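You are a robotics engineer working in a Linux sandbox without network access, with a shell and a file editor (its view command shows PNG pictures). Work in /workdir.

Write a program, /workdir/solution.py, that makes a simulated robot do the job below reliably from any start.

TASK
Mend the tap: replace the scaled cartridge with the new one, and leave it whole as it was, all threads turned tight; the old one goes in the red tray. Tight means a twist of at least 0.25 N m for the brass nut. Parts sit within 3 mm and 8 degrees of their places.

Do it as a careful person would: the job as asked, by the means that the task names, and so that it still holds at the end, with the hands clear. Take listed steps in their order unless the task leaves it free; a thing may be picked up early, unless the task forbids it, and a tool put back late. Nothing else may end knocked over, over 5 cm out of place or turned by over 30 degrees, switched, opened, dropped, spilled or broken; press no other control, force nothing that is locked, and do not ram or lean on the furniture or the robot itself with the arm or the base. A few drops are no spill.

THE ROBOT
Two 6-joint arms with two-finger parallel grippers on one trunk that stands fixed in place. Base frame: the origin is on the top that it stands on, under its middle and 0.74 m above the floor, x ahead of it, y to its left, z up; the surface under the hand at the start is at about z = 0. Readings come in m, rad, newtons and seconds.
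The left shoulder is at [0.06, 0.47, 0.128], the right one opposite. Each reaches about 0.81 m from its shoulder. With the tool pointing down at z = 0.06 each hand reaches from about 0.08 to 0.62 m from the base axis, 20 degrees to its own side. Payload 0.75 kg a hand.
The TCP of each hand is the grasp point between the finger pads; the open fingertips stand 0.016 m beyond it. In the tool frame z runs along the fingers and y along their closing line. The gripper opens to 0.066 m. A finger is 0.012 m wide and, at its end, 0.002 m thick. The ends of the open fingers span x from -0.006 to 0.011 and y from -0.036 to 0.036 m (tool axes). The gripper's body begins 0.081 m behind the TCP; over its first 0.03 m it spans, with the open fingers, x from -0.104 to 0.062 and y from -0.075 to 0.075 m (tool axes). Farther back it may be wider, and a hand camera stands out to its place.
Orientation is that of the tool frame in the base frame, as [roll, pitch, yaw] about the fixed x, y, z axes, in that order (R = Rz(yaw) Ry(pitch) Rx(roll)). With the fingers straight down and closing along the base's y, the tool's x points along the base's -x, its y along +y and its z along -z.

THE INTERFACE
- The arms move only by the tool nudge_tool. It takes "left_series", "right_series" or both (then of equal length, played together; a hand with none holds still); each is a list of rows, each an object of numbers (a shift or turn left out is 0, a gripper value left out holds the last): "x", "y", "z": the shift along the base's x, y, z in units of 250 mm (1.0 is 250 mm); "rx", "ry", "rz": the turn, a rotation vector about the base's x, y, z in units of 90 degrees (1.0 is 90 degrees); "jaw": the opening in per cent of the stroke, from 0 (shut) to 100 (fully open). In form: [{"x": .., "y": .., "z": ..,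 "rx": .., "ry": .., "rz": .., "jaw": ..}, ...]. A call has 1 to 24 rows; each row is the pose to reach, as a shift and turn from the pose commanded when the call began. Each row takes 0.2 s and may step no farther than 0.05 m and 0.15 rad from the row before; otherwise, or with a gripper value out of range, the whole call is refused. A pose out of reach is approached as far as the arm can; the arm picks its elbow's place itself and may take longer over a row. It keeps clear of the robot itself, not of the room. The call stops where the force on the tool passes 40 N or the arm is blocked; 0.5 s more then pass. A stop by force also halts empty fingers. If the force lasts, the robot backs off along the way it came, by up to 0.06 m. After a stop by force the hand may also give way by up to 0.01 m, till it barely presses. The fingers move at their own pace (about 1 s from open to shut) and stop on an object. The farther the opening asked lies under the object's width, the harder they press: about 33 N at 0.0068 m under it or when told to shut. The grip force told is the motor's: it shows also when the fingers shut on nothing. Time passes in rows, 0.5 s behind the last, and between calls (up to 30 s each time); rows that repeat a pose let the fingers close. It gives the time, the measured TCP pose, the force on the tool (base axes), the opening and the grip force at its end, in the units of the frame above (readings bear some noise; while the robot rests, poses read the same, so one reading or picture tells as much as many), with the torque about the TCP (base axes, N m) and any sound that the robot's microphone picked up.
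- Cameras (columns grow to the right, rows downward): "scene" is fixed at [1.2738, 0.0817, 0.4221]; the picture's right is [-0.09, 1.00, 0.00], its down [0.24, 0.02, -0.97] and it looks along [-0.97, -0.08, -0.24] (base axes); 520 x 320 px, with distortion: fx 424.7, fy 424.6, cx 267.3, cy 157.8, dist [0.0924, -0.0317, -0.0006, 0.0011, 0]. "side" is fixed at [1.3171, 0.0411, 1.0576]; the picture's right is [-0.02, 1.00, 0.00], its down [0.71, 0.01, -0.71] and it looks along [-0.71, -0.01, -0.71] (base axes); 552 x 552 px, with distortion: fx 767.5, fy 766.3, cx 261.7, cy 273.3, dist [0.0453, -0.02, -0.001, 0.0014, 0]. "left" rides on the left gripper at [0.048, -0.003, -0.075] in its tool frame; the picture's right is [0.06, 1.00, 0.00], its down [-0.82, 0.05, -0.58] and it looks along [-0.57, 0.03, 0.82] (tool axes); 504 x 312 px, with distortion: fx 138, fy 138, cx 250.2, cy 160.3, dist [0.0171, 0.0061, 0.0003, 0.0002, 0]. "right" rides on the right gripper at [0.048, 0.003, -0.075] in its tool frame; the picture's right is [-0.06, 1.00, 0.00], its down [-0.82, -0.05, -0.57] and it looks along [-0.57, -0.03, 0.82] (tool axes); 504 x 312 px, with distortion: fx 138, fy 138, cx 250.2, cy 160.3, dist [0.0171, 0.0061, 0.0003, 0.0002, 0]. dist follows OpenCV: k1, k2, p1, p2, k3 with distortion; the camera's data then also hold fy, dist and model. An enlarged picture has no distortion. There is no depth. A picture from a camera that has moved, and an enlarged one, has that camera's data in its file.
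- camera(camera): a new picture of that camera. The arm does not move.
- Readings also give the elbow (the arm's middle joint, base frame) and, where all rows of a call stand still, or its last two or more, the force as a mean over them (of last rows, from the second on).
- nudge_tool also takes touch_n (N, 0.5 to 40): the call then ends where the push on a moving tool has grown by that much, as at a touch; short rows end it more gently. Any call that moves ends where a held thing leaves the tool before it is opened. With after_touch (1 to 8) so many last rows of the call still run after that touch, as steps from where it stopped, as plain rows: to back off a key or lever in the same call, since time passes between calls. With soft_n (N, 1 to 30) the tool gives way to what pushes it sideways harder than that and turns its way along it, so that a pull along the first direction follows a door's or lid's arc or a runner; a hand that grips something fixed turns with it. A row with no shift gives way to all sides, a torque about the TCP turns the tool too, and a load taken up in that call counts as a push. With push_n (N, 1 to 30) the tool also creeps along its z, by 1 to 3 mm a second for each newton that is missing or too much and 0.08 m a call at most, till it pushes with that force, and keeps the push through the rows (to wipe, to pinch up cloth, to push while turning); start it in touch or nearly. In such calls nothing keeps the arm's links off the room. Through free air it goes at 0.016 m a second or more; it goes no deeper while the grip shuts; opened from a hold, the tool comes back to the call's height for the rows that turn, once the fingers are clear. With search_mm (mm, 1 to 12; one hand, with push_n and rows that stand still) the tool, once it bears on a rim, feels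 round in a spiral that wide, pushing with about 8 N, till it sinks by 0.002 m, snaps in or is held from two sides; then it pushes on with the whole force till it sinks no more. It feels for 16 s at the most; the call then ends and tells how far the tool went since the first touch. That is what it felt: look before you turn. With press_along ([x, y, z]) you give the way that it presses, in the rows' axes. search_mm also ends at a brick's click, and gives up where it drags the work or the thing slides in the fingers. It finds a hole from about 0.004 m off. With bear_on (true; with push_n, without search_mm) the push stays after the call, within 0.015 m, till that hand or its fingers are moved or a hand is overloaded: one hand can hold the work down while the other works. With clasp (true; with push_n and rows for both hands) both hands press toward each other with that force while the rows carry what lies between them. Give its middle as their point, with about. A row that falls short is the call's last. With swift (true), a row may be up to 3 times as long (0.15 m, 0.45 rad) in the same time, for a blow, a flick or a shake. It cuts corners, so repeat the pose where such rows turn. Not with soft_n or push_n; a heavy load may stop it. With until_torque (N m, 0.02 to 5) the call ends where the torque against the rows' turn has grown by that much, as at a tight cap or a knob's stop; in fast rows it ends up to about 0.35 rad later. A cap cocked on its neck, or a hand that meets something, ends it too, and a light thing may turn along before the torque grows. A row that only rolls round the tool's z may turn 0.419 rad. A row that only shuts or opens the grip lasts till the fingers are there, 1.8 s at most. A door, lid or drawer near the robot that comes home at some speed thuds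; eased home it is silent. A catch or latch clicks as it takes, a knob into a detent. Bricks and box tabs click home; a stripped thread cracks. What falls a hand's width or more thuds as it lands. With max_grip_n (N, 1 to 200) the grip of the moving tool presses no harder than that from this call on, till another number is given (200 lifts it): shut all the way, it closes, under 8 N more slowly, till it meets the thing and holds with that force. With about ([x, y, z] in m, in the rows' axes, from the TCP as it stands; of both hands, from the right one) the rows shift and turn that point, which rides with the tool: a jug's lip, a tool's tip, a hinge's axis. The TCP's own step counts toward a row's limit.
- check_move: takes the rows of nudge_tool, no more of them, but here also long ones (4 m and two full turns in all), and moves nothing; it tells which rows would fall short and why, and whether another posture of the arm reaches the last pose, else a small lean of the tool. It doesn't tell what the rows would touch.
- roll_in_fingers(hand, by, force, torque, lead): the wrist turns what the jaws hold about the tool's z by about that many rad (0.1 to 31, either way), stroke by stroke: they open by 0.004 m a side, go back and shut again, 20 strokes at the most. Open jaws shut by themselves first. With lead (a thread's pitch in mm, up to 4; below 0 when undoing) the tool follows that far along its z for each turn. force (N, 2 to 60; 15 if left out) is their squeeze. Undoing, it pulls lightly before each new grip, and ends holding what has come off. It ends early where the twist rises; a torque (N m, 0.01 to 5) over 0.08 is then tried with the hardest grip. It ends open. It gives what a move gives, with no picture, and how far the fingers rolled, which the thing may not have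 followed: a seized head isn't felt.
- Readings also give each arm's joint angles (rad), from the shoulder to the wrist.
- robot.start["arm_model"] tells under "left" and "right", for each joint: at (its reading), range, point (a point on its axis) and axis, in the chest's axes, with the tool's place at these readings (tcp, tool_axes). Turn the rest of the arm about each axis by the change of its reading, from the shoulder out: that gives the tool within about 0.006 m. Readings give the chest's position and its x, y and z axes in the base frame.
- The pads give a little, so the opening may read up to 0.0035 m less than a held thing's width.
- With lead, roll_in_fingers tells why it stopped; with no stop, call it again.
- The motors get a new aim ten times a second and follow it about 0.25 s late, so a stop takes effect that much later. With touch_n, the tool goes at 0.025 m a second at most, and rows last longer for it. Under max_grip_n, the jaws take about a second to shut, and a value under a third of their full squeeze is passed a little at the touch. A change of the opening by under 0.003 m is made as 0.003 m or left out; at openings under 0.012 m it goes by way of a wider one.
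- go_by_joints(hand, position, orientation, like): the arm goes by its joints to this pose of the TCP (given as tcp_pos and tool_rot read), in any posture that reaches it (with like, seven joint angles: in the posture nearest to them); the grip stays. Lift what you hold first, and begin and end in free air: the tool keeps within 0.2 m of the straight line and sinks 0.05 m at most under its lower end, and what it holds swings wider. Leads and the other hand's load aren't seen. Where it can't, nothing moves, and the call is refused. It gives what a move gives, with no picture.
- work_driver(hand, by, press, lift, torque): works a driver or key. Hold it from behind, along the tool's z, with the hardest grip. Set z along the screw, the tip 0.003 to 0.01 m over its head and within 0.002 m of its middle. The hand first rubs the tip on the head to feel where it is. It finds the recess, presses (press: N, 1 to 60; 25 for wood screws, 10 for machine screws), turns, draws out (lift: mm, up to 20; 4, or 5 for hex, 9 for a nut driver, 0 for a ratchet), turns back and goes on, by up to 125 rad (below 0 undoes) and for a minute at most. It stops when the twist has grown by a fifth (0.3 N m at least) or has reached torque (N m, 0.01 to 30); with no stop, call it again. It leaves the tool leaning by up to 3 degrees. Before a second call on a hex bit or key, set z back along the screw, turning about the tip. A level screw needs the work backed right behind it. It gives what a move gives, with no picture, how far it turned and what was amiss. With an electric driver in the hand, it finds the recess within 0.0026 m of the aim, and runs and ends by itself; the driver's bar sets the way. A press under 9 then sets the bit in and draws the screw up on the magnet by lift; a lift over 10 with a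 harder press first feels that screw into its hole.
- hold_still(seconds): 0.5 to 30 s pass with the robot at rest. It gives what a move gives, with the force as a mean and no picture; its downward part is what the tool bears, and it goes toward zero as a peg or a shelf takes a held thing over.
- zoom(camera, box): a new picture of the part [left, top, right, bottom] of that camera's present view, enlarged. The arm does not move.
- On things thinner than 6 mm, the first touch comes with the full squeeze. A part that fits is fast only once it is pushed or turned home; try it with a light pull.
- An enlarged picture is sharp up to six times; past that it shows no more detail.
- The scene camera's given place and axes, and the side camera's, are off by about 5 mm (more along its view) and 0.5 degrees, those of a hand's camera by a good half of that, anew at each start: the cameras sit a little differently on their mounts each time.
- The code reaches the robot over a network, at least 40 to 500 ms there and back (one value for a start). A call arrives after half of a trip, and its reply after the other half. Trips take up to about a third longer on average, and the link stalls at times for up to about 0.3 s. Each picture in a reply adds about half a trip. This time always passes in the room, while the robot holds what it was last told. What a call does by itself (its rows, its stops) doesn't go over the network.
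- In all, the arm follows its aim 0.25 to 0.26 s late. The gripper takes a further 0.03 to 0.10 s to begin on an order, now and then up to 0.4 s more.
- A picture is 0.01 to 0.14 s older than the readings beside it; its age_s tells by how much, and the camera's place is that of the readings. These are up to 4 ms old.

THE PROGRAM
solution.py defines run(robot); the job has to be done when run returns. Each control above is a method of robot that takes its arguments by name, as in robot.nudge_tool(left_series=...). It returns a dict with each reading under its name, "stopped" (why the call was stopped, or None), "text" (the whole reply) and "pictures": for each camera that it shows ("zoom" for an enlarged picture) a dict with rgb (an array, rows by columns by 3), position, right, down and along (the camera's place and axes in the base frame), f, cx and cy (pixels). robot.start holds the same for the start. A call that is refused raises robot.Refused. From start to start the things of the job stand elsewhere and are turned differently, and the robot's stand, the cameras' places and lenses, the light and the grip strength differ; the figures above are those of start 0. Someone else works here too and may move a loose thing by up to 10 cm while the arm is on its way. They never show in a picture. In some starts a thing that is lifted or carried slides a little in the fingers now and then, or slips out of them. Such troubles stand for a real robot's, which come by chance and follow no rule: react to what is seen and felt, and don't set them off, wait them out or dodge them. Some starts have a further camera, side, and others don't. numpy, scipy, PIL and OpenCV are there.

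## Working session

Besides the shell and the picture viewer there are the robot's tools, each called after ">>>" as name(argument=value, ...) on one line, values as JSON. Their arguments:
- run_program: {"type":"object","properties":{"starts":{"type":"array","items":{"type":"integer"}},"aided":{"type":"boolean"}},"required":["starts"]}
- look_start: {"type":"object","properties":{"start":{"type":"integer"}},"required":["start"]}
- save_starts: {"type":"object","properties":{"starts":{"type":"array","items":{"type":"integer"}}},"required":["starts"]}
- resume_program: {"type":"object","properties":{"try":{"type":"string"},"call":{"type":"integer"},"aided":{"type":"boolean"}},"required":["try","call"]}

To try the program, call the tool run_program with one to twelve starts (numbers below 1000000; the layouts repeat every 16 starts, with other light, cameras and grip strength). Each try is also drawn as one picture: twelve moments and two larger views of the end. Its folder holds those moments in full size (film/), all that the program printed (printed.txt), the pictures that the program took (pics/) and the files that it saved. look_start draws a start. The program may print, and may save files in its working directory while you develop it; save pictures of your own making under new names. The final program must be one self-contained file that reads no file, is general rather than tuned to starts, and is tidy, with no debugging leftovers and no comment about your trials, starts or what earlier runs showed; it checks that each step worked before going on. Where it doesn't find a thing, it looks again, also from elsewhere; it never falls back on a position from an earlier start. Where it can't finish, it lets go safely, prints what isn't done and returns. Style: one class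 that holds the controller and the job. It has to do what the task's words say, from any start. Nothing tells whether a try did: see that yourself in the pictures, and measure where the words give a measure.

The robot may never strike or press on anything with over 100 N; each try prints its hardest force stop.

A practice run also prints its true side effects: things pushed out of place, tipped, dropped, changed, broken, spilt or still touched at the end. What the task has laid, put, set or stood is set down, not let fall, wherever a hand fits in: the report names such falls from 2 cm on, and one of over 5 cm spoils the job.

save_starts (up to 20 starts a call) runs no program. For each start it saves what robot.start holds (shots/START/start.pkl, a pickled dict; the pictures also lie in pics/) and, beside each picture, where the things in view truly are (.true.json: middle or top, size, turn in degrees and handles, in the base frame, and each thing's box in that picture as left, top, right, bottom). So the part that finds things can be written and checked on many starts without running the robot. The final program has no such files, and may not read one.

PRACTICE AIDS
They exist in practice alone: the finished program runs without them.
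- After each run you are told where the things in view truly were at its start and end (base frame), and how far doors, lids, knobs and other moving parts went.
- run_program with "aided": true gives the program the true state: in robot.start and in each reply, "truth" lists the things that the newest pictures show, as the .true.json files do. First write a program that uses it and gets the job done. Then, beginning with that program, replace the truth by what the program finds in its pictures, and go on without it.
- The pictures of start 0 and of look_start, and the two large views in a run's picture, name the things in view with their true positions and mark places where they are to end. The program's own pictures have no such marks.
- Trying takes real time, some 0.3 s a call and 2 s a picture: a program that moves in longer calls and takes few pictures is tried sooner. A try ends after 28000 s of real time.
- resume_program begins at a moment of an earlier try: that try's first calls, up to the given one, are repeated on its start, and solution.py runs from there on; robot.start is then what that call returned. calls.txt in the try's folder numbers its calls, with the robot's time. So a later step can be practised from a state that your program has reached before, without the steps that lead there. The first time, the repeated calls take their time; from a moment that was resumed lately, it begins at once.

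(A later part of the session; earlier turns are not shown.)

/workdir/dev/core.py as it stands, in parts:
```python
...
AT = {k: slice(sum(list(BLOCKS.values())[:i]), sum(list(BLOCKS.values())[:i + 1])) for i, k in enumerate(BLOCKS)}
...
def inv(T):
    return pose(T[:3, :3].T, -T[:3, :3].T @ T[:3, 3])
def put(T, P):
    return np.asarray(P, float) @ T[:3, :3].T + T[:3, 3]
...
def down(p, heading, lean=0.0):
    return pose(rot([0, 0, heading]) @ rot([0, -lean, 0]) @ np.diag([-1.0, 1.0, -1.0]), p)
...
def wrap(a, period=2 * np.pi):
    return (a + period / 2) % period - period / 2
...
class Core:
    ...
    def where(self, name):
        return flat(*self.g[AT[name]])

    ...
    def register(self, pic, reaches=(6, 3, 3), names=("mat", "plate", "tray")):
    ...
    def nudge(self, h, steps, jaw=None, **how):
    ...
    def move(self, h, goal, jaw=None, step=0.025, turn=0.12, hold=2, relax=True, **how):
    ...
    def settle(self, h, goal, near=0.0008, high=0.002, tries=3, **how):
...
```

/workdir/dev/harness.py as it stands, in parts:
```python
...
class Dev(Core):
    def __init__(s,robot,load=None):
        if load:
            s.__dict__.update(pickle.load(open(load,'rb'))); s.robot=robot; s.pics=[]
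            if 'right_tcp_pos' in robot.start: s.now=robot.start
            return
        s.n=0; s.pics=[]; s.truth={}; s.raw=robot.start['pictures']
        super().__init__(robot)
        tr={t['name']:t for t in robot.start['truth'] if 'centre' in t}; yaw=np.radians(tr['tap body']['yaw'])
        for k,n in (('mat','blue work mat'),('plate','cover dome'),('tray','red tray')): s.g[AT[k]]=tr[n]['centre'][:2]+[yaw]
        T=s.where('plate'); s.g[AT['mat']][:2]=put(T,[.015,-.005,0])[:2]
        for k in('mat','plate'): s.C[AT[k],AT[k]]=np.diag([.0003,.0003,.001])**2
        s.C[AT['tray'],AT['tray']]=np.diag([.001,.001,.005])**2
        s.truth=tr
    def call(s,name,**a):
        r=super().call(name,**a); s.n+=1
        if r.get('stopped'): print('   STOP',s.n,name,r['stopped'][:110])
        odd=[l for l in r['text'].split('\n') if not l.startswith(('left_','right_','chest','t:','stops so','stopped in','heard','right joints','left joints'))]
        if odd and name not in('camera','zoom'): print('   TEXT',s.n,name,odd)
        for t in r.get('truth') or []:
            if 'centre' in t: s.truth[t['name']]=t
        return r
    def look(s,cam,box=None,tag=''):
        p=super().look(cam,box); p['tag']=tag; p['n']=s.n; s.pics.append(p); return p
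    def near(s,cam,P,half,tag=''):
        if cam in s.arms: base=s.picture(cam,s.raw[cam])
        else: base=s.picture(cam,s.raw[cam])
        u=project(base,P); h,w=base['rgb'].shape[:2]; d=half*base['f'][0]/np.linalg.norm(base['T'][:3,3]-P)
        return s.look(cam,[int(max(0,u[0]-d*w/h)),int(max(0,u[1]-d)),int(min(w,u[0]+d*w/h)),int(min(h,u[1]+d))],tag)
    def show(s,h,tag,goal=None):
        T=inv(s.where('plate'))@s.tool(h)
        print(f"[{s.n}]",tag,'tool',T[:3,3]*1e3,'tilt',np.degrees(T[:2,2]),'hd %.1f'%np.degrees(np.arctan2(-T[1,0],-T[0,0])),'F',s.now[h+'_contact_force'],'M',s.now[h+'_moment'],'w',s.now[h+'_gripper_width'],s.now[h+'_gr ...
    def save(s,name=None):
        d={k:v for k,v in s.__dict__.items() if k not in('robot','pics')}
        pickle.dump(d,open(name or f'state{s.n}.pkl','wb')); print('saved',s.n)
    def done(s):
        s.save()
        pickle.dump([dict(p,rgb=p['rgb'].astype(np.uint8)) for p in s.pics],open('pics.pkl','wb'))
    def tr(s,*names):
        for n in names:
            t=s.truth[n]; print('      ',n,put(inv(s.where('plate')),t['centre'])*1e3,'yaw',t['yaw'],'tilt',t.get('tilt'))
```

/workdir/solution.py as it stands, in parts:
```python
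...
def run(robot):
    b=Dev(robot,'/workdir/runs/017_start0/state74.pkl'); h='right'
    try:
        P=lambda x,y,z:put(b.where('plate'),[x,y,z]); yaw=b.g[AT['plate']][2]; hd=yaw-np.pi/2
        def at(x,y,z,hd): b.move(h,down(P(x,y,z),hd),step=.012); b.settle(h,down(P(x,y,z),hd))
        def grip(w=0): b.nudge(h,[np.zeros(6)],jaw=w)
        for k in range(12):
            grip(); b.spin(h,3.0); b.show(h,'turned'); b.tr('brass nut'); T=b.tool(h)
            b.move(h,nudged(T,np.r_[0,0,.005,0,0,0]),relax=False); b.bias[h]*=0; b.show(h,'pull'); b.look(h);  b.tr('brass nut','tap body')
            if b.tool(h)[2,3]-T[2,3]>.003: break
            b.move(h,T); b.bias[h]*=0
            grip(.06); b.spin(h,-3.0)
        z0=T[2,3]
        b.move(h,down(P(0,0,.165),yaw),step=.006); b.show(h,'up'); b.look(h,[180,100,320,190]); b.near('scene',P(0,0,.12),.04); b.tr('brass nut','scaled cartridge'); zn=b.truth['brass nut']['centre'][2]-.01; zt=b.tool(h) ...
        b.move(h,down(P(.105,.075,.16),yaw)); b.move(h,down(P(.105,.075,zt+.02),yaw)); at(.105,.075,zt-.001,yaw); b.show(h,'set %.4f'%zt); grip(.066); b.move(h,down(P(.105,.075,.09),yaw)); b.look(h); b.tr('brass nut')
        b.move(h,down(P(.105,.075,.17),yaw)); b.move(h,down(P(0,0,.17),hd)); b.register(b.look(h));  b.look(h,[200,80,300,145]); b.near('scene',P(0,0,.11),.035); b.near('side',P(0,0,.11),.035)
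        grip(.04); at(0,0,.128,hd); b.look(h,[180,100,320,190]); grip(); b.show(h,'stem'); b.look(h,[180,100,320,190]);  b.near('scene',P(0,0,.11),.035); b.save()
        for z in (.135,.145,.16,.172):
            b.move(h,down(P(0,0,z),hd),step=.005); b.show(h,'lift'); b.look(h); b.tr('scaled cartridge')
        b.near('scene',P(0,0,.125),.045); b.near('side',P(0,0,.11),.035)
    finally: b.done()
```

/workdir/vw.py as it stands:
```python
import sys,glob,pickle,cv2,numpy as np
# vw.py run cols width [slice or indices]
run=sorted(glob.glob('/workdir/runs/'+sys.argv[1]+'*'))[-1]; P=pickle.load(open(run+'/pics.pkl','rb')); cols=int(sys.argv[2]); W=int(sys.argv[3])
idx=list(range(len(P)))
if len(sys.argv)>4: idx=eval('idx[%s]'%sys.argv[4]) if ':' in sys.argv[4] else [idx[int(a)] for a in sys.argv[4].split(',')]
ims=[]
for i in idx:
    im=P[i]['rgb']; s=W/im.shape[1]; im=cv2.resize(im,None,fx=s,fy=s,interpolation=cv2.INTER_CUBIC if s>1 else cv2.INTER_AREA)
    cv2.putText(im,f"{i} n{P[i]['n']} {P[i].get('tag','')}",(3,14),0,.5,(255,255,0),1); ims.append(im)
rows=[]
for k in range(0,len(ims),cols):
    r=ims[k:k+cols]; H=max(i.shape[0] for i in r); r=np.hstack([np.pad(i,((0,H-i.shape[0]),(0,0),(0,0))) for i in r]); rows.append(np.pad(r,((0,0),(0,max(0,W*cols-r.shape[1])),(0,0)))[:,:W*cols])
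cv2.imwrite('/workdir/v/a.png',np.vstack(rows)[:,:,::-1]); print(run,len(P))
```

>>> resume_program(try="017_start0", call=74, aided=true)

```text
start 0: the program ran to its end; ended at 379 s after 116 calls; force stops 0; side effects: tp worn is still touched; picture: runs/018_start0/film.png
truly, at the start (base frame, m): new cartridge middle [0.331, 0.107, 0.039], turned 154.0 degrees; cover dome middle [0.453, -0.092, 0.104], turned 135.0 degrees; tap lever middle [0.427, -0.066, 0.14], turned 135.0 degrees; red tray top [0.559, -0.233, 0.012], turned 135.0 degrees; tap leaflet middle [0.196, -0.208, 0.133], turned 148.0 degrees; tap body middle [0.433, -0.072, 0.054], turned 135.0 degrees; blue work mat middle [0.445, -0.078, 0.004], turned 135.0 degrees; red tray middle [0.559, -0.233, 0.018], turned 135.0 degrees
truly, at the end (base frame, m): new cartridge middle [0.331, 0.108, 0.039], turned 154.0 degrees; cover dome middle [0.284, -0.023, 0.024], turned 135.0 degrees; brass nut middle [0.452, -0.092, 0.142], turned -9.0 degrees; tap lever middle [0.213, 0.044, 0.026], turned 135.0 degrees; scaled cartridge middle [0.452, -0.093, 0.145], turned 135.0 degrees; red tray top [0.559, -0.233, 0.012], turned 135.0 degrees; tap body middle [0.433, -0.072, 0.054], turned 135.0 degrees; blue work mat middle [0.446, -0.078, 0.004], turned 135.0 degrees; red tray middle [0.559, -0.233, 0.018], turned 135.0 degrees; tap leaflet middle [0.197, -0.207, 0.133], turned 148.0 degrees; green draining board middle [0.349, -0.265, -0.138], turned 45.0 degrees
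 tilt 1
       tap body [28.   0.1 54. ] yaw 135.0 tilt 0
[139] turned tool [ -0.1   0.3 121.9] tilt [-0.  -0.8] hd -7.0 F [0.1, 0.4, 1.9] M [0.04, 0.04, -0.02] w 0.0487 32.1 
       brass nut [  0.4  -0.6 107. ] yaw 8.0 tilt 1
[140] pull tool [ -0.3   0.1 124.4] tilt [-0.1 -0.4] hd -6.9 F [-4.9, -5.2, -2.0] M [0.07, -0.09, -0.02] w 0.0487 32.2 
       brass nut [ -0.3   0.1 109. ] yaw 8.0 tilt 1
       tap body [28.   0.1 54. ] yaw 135.0 tilt 0
[146] turned tool [ -0.7   0.5 125.1] tilt [-0.1 -1. ] hd -7.5 F [-0.7, -0.2, 0.1] M [0.01, 0.02, 0.01] w 0.0487 32.2 
       brass nut [ -1.   -0.6 109. ] yaw 179.0 tilt 2
[147] pull tool [ -0.6   0.8 127.3] tilt [-0.1 -0.6] hd -7.2 F [-6.4, -5.1, -2.5] M [0.08, -0.05, 0.02] w 0.0487 32.0 
       brass nut [ -0.3   0.1 111. ] yaw -179.0 tilt 2
       tap body [28.   0.1 54. ] yaw 135.0 tilt 0
[153] turned tool [  0.4   0.4 126.8] tilt [ 0.2 -1.1] hd -7.7 F [-1.5, -0.4, 1.4] M [0.1, 0.06, -0.01] w 0.049 32.8 
       brass nut [ -0.3   0.1 107. ] yaw -6.0 tilt 2
[154] pull tool [  0.4   1.5 129. ] tilt [ 0.1 -0.6] hd -7.5 F [-6.5, -5.3, -1.7] M [0.03, -0.09, 0.0] w 0.049 32.6 
       brass nut [ -0.3   0.1 109. ] yaw -6.0 tilt 2
       tap body [28.   0.1 54. ] yaw 135.0 tilt 0
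[160] up tool [  0.1  -1.  158.9] tilt [-0.2  0.6] hd 0.2 F [5.0, 4.9, 1.6] M [-0.07, 0.05, -0.01] w 0.0601 0.2 
       brass nut [ -0.3   0.1 106. ] yaw -6.0 tilt 0
       scaled cartridge [ -0.3   0.1 105. ] yaw 135.0 tilt 0
[165] set 0.0709 tool [105.   74.7  70. ] tilt [-0.1 -0.1] hd -0.1 F [0.3, 1.3, -0.2] M [-0.02, -0.02, -0.02] w 0.0601 0.0 
       brass nut [ -0.3   0.1 106. ] yaw -6.0 tilt 0
[178] stem tool [ -0.6   0.3 130.1] tilt [ 0.1 -0.1] hd -90.3 F [-1.8, -2.0, 0.4] M [0.07, -0.06, 0.03] w 0.0077 32.5 
saved 180
[181] lift tool [ -0.5   0.3 135. ] tilt [-0.   0.2] hd -89.9 F [-2.9, -4.1, -3.7] M [0.15, -0.06, 0.0] w 0.0077 33.3 
       scaled cartridge [ -0.3   0.1 110. ] yaw 135.0 tilt 0
[183] lift tool [ -0.1   0.5 140.4] tilt [0.  0.1] hd -89.9 F [-0.6, -1.7, -5.1] M [0.14, -0.15, -0.02] w 0.0077 33.8 
       scaled cartridge [ -0.3   0.1 116. ] yaw 135.0 tilt 0
[185] lift tool [ -0.4   0.1 153.5] tilt [-0.1  0.7] hd -90.1 F [4.7, 5.2, 0.3] M [-0.04, 0.05, -0.02] w 0.0077 33.0 
       scaled cartridge [ -1.    0.8 129. ] yaw 135.0 tilt 1
[187] lift tool [ -0.1   0.1 169.8] tilt [-0.1  0.3] hd -89.8 F [2.2, 2.4, -0.1] M [-0.05, -0.02, 0.02] w 0.0077 32.8 
       scaled cartridge [ -0.3   1.5 145. ] yaw 135.0 tilt 0
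saved 190
```

```bash
cd /workdir && head -30 $(ls -d runs/* | tail -1)/printed.txt | cut -c1-200
```

```text
[76] turned tool [ -0.3   0.4 115.6] tilt [ 0.  -0.4] hd -4.5 F [-1.1, -1.2, 0.6] M [-0.12, 0.24, -0.03] w 0.049 32.7 
       brass nut [ -0.3   0.1 105. ] yaw 94.0 tilt 0
[77] pull tool [ -0.3   0.2 115.8] tilt [0. 0.] hd -4.4 F [-4.3, -4.0, -0.4] M [0.33, -0.34, -0.02] w 0.049 32.6 
       brass nut [ -0.3   0.1 105. ] yaw -94.0 tilt 0
       tap body [28.   0.1 54. ] yaw 135.0 tilt 0
[83] turned tool [  0.1   0.4 116.6] tilt [-0.  -0.6] hd -4.8 F [-0.3, 1.6, -0.7] M [-0.11, 0.44, -0.06] w 0.0484 31.7 
       brass nut [ -0.3   0.1 106. ] yaw 77.0 tilt 0
[84] pull tool [  0.1   0.2 116.7] tilt [ 0.  -0.1] hd -4.8 F [-4.4, -5.6, 0.3] M [0.32, -0.38, -0.03] w 0.0484 31.5 
       brass nut [ -0.3   0.1 106. ] yaw 77.0 tilt 0
       tap body [28.   0.1 54. ] yaw 135.0 tilt 0
[90] turned tool [ -0.3   0.8 118.2] tilt [-0.1 -0.6] hd -5.0 F [-2.8, -2.7, -0.2] M [0.02, -0.04, 0.01] w 0.0487 32.4 
       brass nut [ -0.3   0.1 107. ] yaw -111.0 tilt 1
[91] pull tool [  0.1   0.9 120.8] tilt [-0.1 -0.3] hd -5.0 F [-5.6, -5.9, -2.5] M [0.08, -0.04, -0.02] w 0.0487 32.6 
       brass nut [ -0.3   0.1 109. ] yaw -111.0 tilt 1
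       tap body [28.   0.1 54. ] yaw 135.0 tilt 0
[97] turned tool [  0.    0.6 119.5] tilt [-0.  -0.6] hd -5.3 F [0.4, 1.8, -0.2] M [-0.06, 0.08, 0.02] w 0.0493 32.8 
       brass nut [ -0.3   0.1 108. ] yaw 60.0 tilt 1
[98] pull tool [  0.    1.4 121.5] tilt [ 0.  -0.2] hd -5.3 F [-5.4, -6.0, -2.0] M [0.03, -0.06, 0.02] w 0.0493 32.7 
       brass nut [ -1.    0.8 110. ] yaw 60.0 tilt 1
       tap body [28.   0.1 54. ] yaw 135.0 tilt 0
[104] turned tool [  0.4   0.5 119.7] tilt [ 0.  -0.6] hd -5.5 F [0.2, 1.1, 0.0] M [-0.02, 0.0, -0.02] w 0.0484 32.4 
       brass nut [  0.4  -0.6 107. ] yaw -128.0 tilt 1
[105] pull tool [ -0.    0.4 121.7] tilt [-0.  -0.3] hd -5.4 F [-4.4, -3.7, -1.8] M [0.02, -0.02, 0.03] w 0.0484 32.6 
       brass nut [ -0.3   0.1 109. ] yaw -128.0 tilt 1
       tap body [28.   0.1 54. ] yaw 135.0 tilt 0
[111] turned tool [  0.2   0.7 121.6] tilt [-0.  -0.6] hd -5.9 F [0.4, 0.9, 0.9] M [-0.08, 0.06, 0.0] w 0.0493 32.8 
       brass nut [ -0.3   0.1 107. ] yaw 43.0 tilt 1
[112] pull tool [  0.1   0.6 123.8] tilt [ 0.1 -0.2] hd -5.8 F [-4.0, -5.2, -2.8] M [0.08, -0.09, 0.01] w 0.0493 33.2 
       brass nut [ -0.3   0.1 110. ] yaw 43.0 tilt 1
       tap body [28.   0.1 54. ] yaw 135.0 tilt 0
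```

```bash
cd /workdir && python vw.py 018 3 520 13,16,17,18,19,20,21,22,26,27,28
```

```text
Traceback (most recent call last):
  File "/workdir/vw.py", line 5, in <module>
    if len(sys.argv)>4: idx=eval('idx[%s]'%sys.argv[4]) if ':' in sys.argv[4] else [idx[int(a)] for a in sys.argv[4].split(',')]
                                                                                    ~~~^^^^^^^^
IndexError: list index out of range
```

View /workdir/v/a.png

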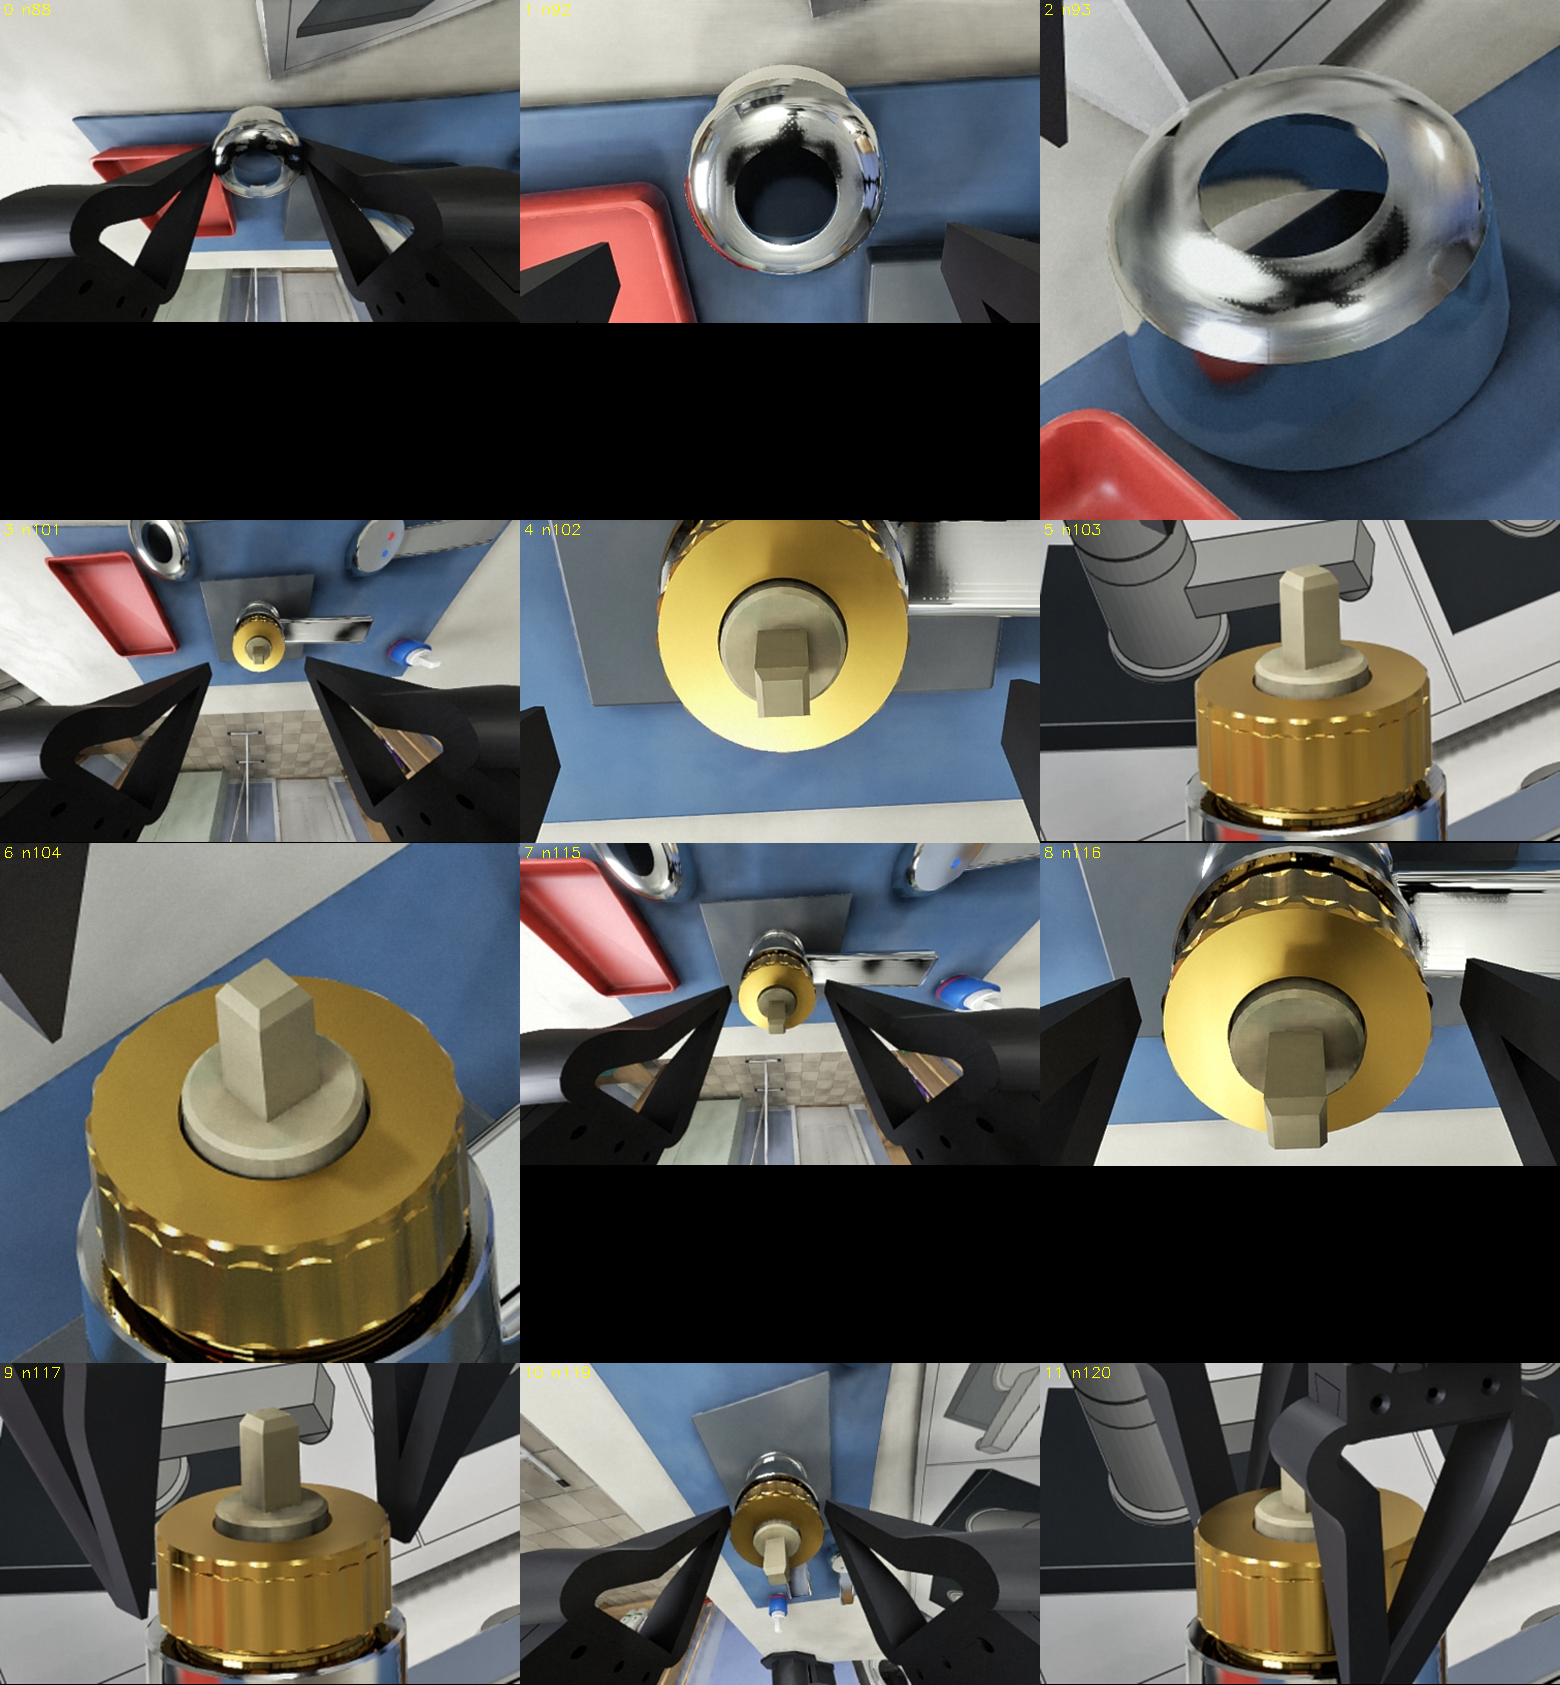

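```bash
cd /workdir && python - <<'EOF'
s=open('dev/harness.py').read()
s=s.replace("s.__dict__.update(pickle.load(open(load,'rb'))); s.robot=robot; s.pics=[]","""d=pickle.load(open(load,'rb'))
            if n is not None: raw=d['raw']; d=pickle.loads(d[n]); d['raw']=raw
            s.__dict__.update(d); s.robot=robot; s.pics=[]; s.states={}""").replace("load=None)","load=None,n=None)")
s=s.replace("s.n=0; s.pics=[];","s.n=0; s.states={}; s.pics=[];")
s=s.replace("        r=super().call(name,**a); s.n+=1","        s.states[s.n]=pickle.dumps({k:v for k,v in s.__dict__.items() if k not in('robot','pics','states','raw')})\n        r=super().call(name,**a); s.n+=1")
i=s.index("    def save("); j=s.index("        pickle.dump([dict(p")
s=s[:i]+"""    def save(s): print('at call',s.n)
    def done(s):
        s.states[s.n]=pickle.dumps({k:v for k,v in s.__dict__.items() if k not in('robot','pics','states','raw')})
        pickle.dump({**s.states,'raw':s.raw},open('states.pkl','wb')); print('end',s.n)
"""+s[j:]
open('dev/harness.py','w').write(s)
s=open('solution.py').read()
s=s.replace("np.r_[0,0,.005,0,0,0]","np.r_[0,0,.008,0,0,0]")
s+=""
s=s.replace("    finally: b.done()","""        b.move(h,down(P(-.06,.03,.172),hd)); b.move(h,down(P(-.175,.025,.13),hd)); b.register(b.look(h)); b.near('scene',P(-.175,.025,.095),.045); b.near('side',P(0,0,.095),.035)
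        zt=.130-.074+.012; at(-.175,.025,zt-.001,hd); b.show(h,'tray %.4f'%zt); grip(.04); b.move(h,down(P(-.175,.025,.12),hd)); b.look(h,[180,70,320,160]); b.tr('scaled cartridge')
        b.move(h,down(P(-.1,.025,.165),hd),jaw=.066); b.move(h,down(P(0,-.02,.15),hd)); b.look(h,[215,90,285,135]);  b.move(h,down(P(0,0,.15),yaw)); b.look(h,[215,100,285,145]); b.move(h,down(P(.035,0,.15),yaw)); b.look(h,[215,140,285,185])
    finally: b.done()""")
open('solution.py','w').write(s)
EOF
```

```text
(no output)
```

>>> resume_program(try="017_start0", call=74, aided=true)

```text
start 0: the program crashed; ended at 274 s after 61 calls; force stops 0; side effects: none; picture: runs/019_start0/film.png
truly, at the start (base frame, m): new cartridge middle [0.331, 0.107, 0.039], turned 154.0 degrees; cover dome middle [0.453, -0.092, 0.104], turned 135.0 degrees; tap lever middle [0.427, -0.066, 0.14], turned 135.0 degrees; red tray top [0.559, -0.233, 0.012], turned 135.0 degrees; tap leaflet middle [0.196, -0.208, 0.133], turned 148.0 degrees; tap body middle [0.433, -0.072, 0.054], turned 135.0 degrees; blue work mat middle [0.445, -0.078, 0.004], turned 135.0 degrees; red tray middle [0.559, -0.233, 0.018], turned 135.0 degrees
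truly, at the end (base frame, m): new cartridge middle [0.331, 0.108, 0.039], turned 154.0 degrees; cover dome middle [0.284, -0.023, 0.024], turned 135.0 degrees; brass nut middle [0.328, -0.069, 0.018], turned -107.0 degrees; tap lever middle [0.213, 0.044, 0.026], turned 135.0 degrees; scaled cartridge middle [0.56, -0.232, 0.043], turned 135.0 degrees; red tray top [0.559, -0.233, 0.012], turned 135.0 degrees; red tray middle [0.559, -0.233, 0.018], turned 135.0 degrees; tap body middle [0.433, -0.072, 0.054], turned 135.0 degrees; blue work mat middle [0.446, -0.078, 0.004], turned 135.0 degrees; tap leaflet middle [0.197, -0.207, 0.133], turned 148.0 degrees; green draining board middle [0.349, -0.265, -0.138], turned 45.0 degrees
, -0.2] M [-0.03, 0.09, 0.0] w 0.0487 32.8 
       brass nut [ -0.3   0.1 108. ] yaw -112.0 tilt 1
[91] pull tool [  0.1   0.7 123. ] tilt [ 0.1 -0. ] hd -5.2 F [-5.7, -6.2, -2.6] M [0.09, -0.04, -0.01] w 0.0487 33.0 
       brass nut [ -0.3   0.1 113. ] yaw -112.0 tilt 1
       tap body [28.   0.1 54. ] yaw 135.0 tilt 0
[93] up tool [ -0.4  -0.9 160.4] tilt [-0.2  0.6] hd 0.1 F [4.3, 5.0, 0.4] M [-0.04, -0.05, 0.0] w 0.0487 33.0 
       brass nut [ -1.   -0.6 150. ] yaw -107.0 tilt 0
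       scaled cartridge [ -0.3   0.1 105. ] yaw 135.0 tilt 0
[100] set 0.0284 tool [104.7  74.3  27.9] tilt [-0.  -0.3] hd 0.0 F [1.3, 1.8, 2.1] M [-0.16, 0.08, 0.01] w 0.0487 32.2 
       brass nut [104.4  72.2  18. ] yaw -107.0 tilt 0
[113] stem tool [  0.4   0.2 131.8] tilt [-0.  -0.1] hd -89.9 F [-3.4, -3.5, -0.4] M [0.09, -0.06, -0.01] w 0.0077 32.5 
at call 115
[116] lift tool [  0.2   0.4 133.1] tilt [-0.   0.1] hd -90.0 F [-4.2, -3.8, -0.6] M [0.06, -0.06, 0.01] w 0.0077 33.2 
       scaled cartridge [ -0.3   0.1 107. ] yaw 135.0 tilt 1
[118] lift tool [ -0.2  -0.1 142.1] tilt [0.  0.5] hd -90.0 F [-0.6, -1.4, -1.4] M [0.06, -0.07, 0.0] w 0.0077 33.0 
       scaled cartridge [ -0.3   0.1 116. ] yaw 135.0 tilt 1
[120] lift tool [ -0.2  -0.3 158.7] tilt [-0.   0.1] hd -89.9 F [3.0, 3.0, 0.9] M [-0.04, 0.0, -0.01] w 0.0077 33.0 
       scaled cartridge [ -0.3   0.1 132. ] yaw 135.0 tilt 0
[122] lift tool [ -0.1   0.2 179.2] tilt [ 0.  -0.4] hd -90.1 F [1.9, 2.2, 1.2] M [-0.07, 0.04, -0.02] w 0.0077 33.0 
       scaled cartridge [ -0.3   0.1 151. ] yaw 135.0 tilt 0
[131] tray 0.0680 tool [-175.4   24.6   68.6] tilt [-0.1 -0.1] hd -89.8 F [-3.1, -1.5, 0.7] M [0.11, -0.1, 0.0] w 0.0077 32.9 
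       scaled cartridge [-175.    23.5   43. ] yaw 135.0 tilt 0
end 135
Traceback (most recent call last):
  File "solution.py", line 25, in run
    b.move(h,down(P(-.1,.025,.165),hd),jaw=.066); b.move(h,down(P(0,-.02,.15),hd)); b.look(h,[215,90,285,135]);  b.move(h,down(P(0,0,.15),yaw)); b.look(h,[215,100,285,145]); b.move(h,down(P(.035,0,.15),yaw)); b.look(h,[215,140,285,185])
                                                  ~~~~~~^^^^^^^^^^^^^^^^^^^^^^^^^^
  File "/workdir/dev/core.py", line 349, in move
    raise RuntimeError("out of reach")
RuntimeError: out of reach
```

```bash
cd /workdir && python vw.py 019 4 400 3:
```

```text
/workdir/runs/019_start0 23
```

View /workdir/v/a.png

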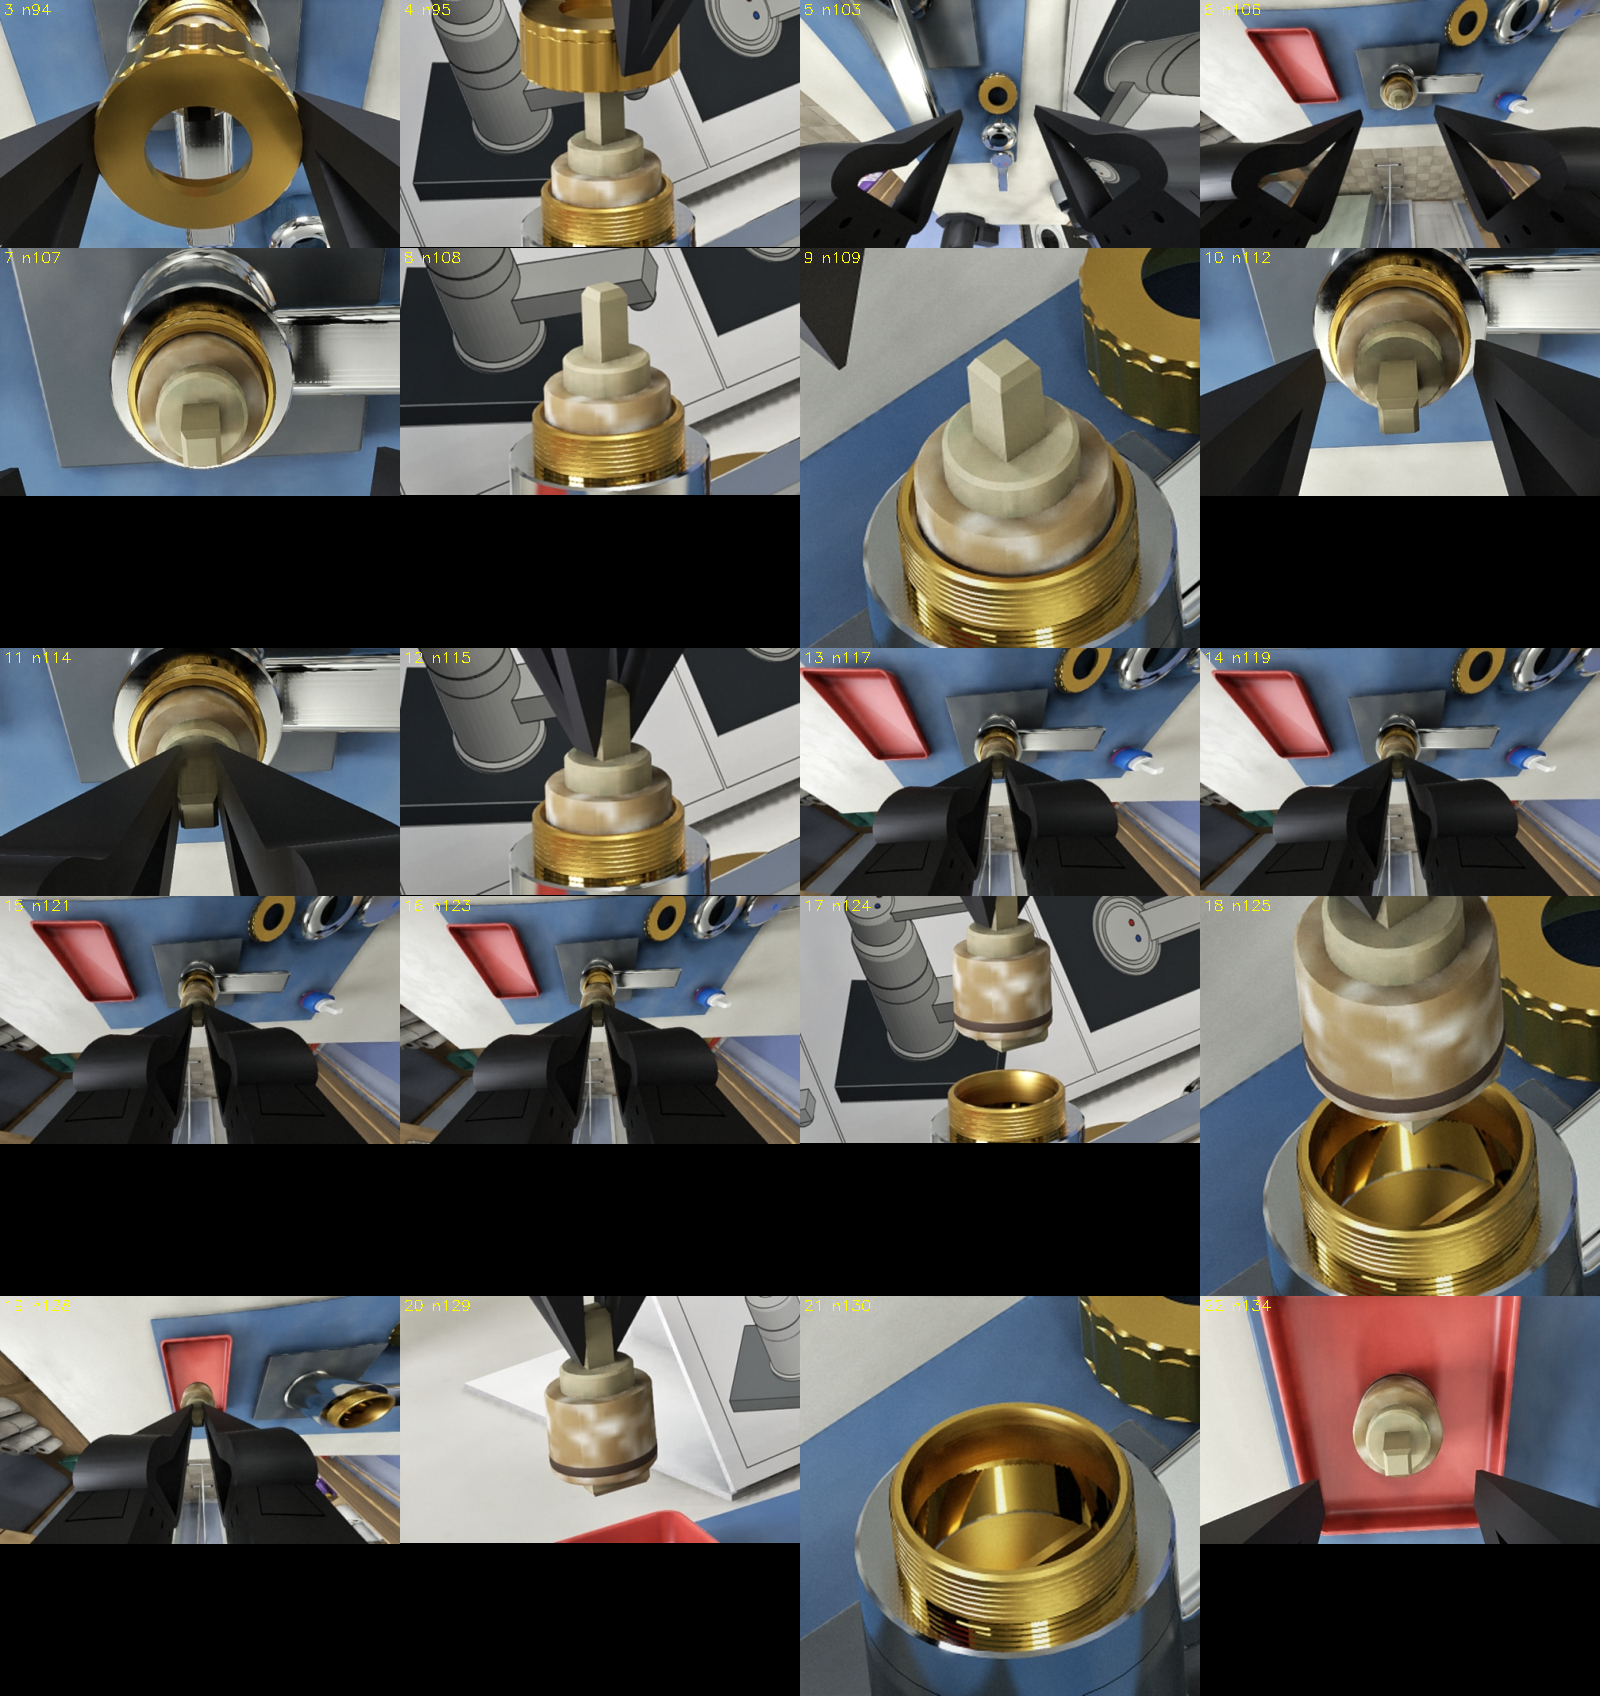

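```bash
cd /workdir && cat > solution.py <<'EOF'
import sys; sys.path.insert(0,'/workdir/dev')
from harness import *
def run(robot):
    b=Dev(robot,'/workdir/runs/019_start0/states.pkl',135); h='right'
    try:
        P=lambda x,y,z:put(b.where('plate'),[x,y,z]); yaw=b.g[AT['plate']][2]; hd=yaw-np.pi/2
        def at(x,y,z,hd): b.move(h,down(P(x,y,z),hd),step=.012); b.settle(h,down(P(x,y,z),hd))
        def grip(w=0): b.nudge(h,[np.zeros(6)],jaw=w)
        b.move(h,down(P(.048,0,.15),yaw)); b.near(h,P(0,0,.08),.022); b.move(h,down(P(.02,0,.15),yaw)); b.near(h,P(0,0,.08),.022)
        b.move(h,down(P(0,.08,.22),hd)); b.move(h,down([.28,-.345,.32],.5))
        h='left'; lh=yaw+np.pi
        b.move(h,down(P(.3,-.05,.27),lh)); print(b.register(b.look(h),(25,14,7,4,3)))
        for x,y,z,dh in [(.27,-.05,.2,0),(.25,-.03,.17,-1.2),(.25,-.05,.15,1.0)]:
            b.move(h,down(P(x,y,z),lh+dh)); print(b.register(b.look(h),(10,5,3)))
        t=b.truth['new cartridge']; x,y,_=put(inv(b.where('plate')),t['centre']); cy=np.radians(t['yaw']); g=lh+wrap(cy-lh,np.pi/2); print('grip heading rel',np.degrees(wrap(g-cy)))
        grip(.04); at(x,y,.1,g); b.register(b.look(h)); b.near(h,P(x,y,.05),.03); at(x,y,.065,g); b.near(h,P(x,y,.055),.03); grip(); b.show(h,'stem'); b.near(h,P(x,y,.055),.03)
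        b.move(h,down(P(x,y,.2),g)); b.tr('new cartridge')
        for k in range(4):
            b.move(h,down(P(x,y,.2),g-1.2+k*np.pi/4)); b.near('scene',P(x,y,.155),.022); b.tr('new cartridge')
        g2=g+wrap(yaw-cy,np.pi); print('turn',np.degrees(g2-g))
        b.move(h,down(P(.19,.0,.13),g2)); at(.19,.0,.064,g2); b.show(h,'set'); grip(.04); b.move(h,down(P(.19,0,.13),g2)); b.look(h); b.tr('new cartridge')
        b.move(h,down(P(.3,-.05,.25),lh)); b.move(h,down([.28,.345,.32],-.5))
    finally: b.done()
EOF
```

```text
(no output)
```

>>> resume_program(try="019_start0", call=135, aided=true)

```text
start 0: the program ran to its end; ended at 380 s after 43 calls; force stops 0; side effects: none; picture: runs/020_start0/film.png
truly, at the start (base frame, m): new cartridge middle [0.331, 0.107, 0.039], turned 154.0 degrees; cover dome middle [0.453, -0.092, 0.104], turned 135.0 degrees; tap lever middle [0.427, -0.066, 0.14], turned 135.0 degrees; red tray top [0.559, -0.233, 0.012], turned 135.0 degrees; tap leaflet middle [0.196, -0.208, 0.133], turned 148.0 degrees; tap body middle [0.433, -0.072, 0.054], turned 135.0 degrees; blue work mat middle [0.445, -0.078, 0.004], turned 135.0 degrees; red tray middle [0.559, -0.233, 0.018], turned 135.0 degrees
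truly, at the end (base frame, m): new cartridge middle [0.319, 0.041, 0.039], turned 135.0 degrees; cover dome middle [0.284, -0.023, 0.024], turned 135.0 degrees; brass nut middle [0.328, -0.069, 0.018], turned -107.0 degrees; tap lever middle [0.213, 0.044, 0.026], turned 135.0 degrees; scaled cartridge middle [0.56, -0.232, 0.043], turned 135.0 degrees; red tray top [0.559, -0.233, 0.012], turned 135.0 degrees; tap leaflet middle [0.197, -0.207, 0.133], turned 148.0 degrees; charcoal towel middle [0.089, -0.709, 0.408], its own corners [[0.239, -0.838, 0.268], [-0.034, -0.573, 0.265], [-0.056, -0.581, 0.271], [0.202, -0.849, 0.265]], 9% lying open; yellow t-shirt middle [0.348, -0.652, 0.036], its own corners (two of the hem, then the upper outer ends) [[0.398, -0.581, 0.006], [0.357, -0.649, 0.005], [0.244, -0.616, 0.005], [0.441, -0.664, 0.005]], the middle of its top edge [0.265, -0.696, 0.006], 20% lying open; tap body middle [0.433, -0.072, 0.054], turned 135.0 degrees; washing tub middle [0.342, -0.645, 0.043], turned 135.0 degrees; red tray middle [0.559, -0.233, 0.018], turned 135.0 degrees
{'mat': (86, 134), 'plate': (74, 76), 'tray': (22, 22)}
{'mat': (75, 120), 'plate': (54, 78), 'tray': (12, 8)}
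{'mat': (63, 120), 'plate': (20, 41)}
{'mat': (61, 71), 'plate': (36, 39)}
grip heading rel -180.0
[160] stem tool [228.  -55.2  64.8] tilt [-0.   0.1] hd -161.0 F [0.6, -1.7, -0.3] M [0.06, 0.04, -0.01] w 0.0223 33.1 
       new cartridge [225.3 -55.7 173. ] yaw 154.0 tilt 2
       new cartridge [226.  -53.5 174. ] yaw 85.0 tilt 2
       new cartridge [226.  -54.9 174. ] yaw 130.0 tilt 2
       new cartridge [224.6 -56.4 175. ] yaw 175.0 tilt 2
       new cartridge [226.7 -57.1 174. ] yaw -140.0 tilt 1
turn -19.004665357742518
[173] set tool [189.5  -0.1  64.3] tilt [-0.2  0.1] hd -180.0 F [0.7, -2.1, 0.7] M [0.02, -0.03, 0.0] w 0.0223 32.9 
       new cartridge [188.5   0.9  39. ] yaw 135.0 tilt 0
end 178
```

```bash
cd /workdir && python vw.py 020 4 400
```

```text
/workdir/runs/020_start0 15
```

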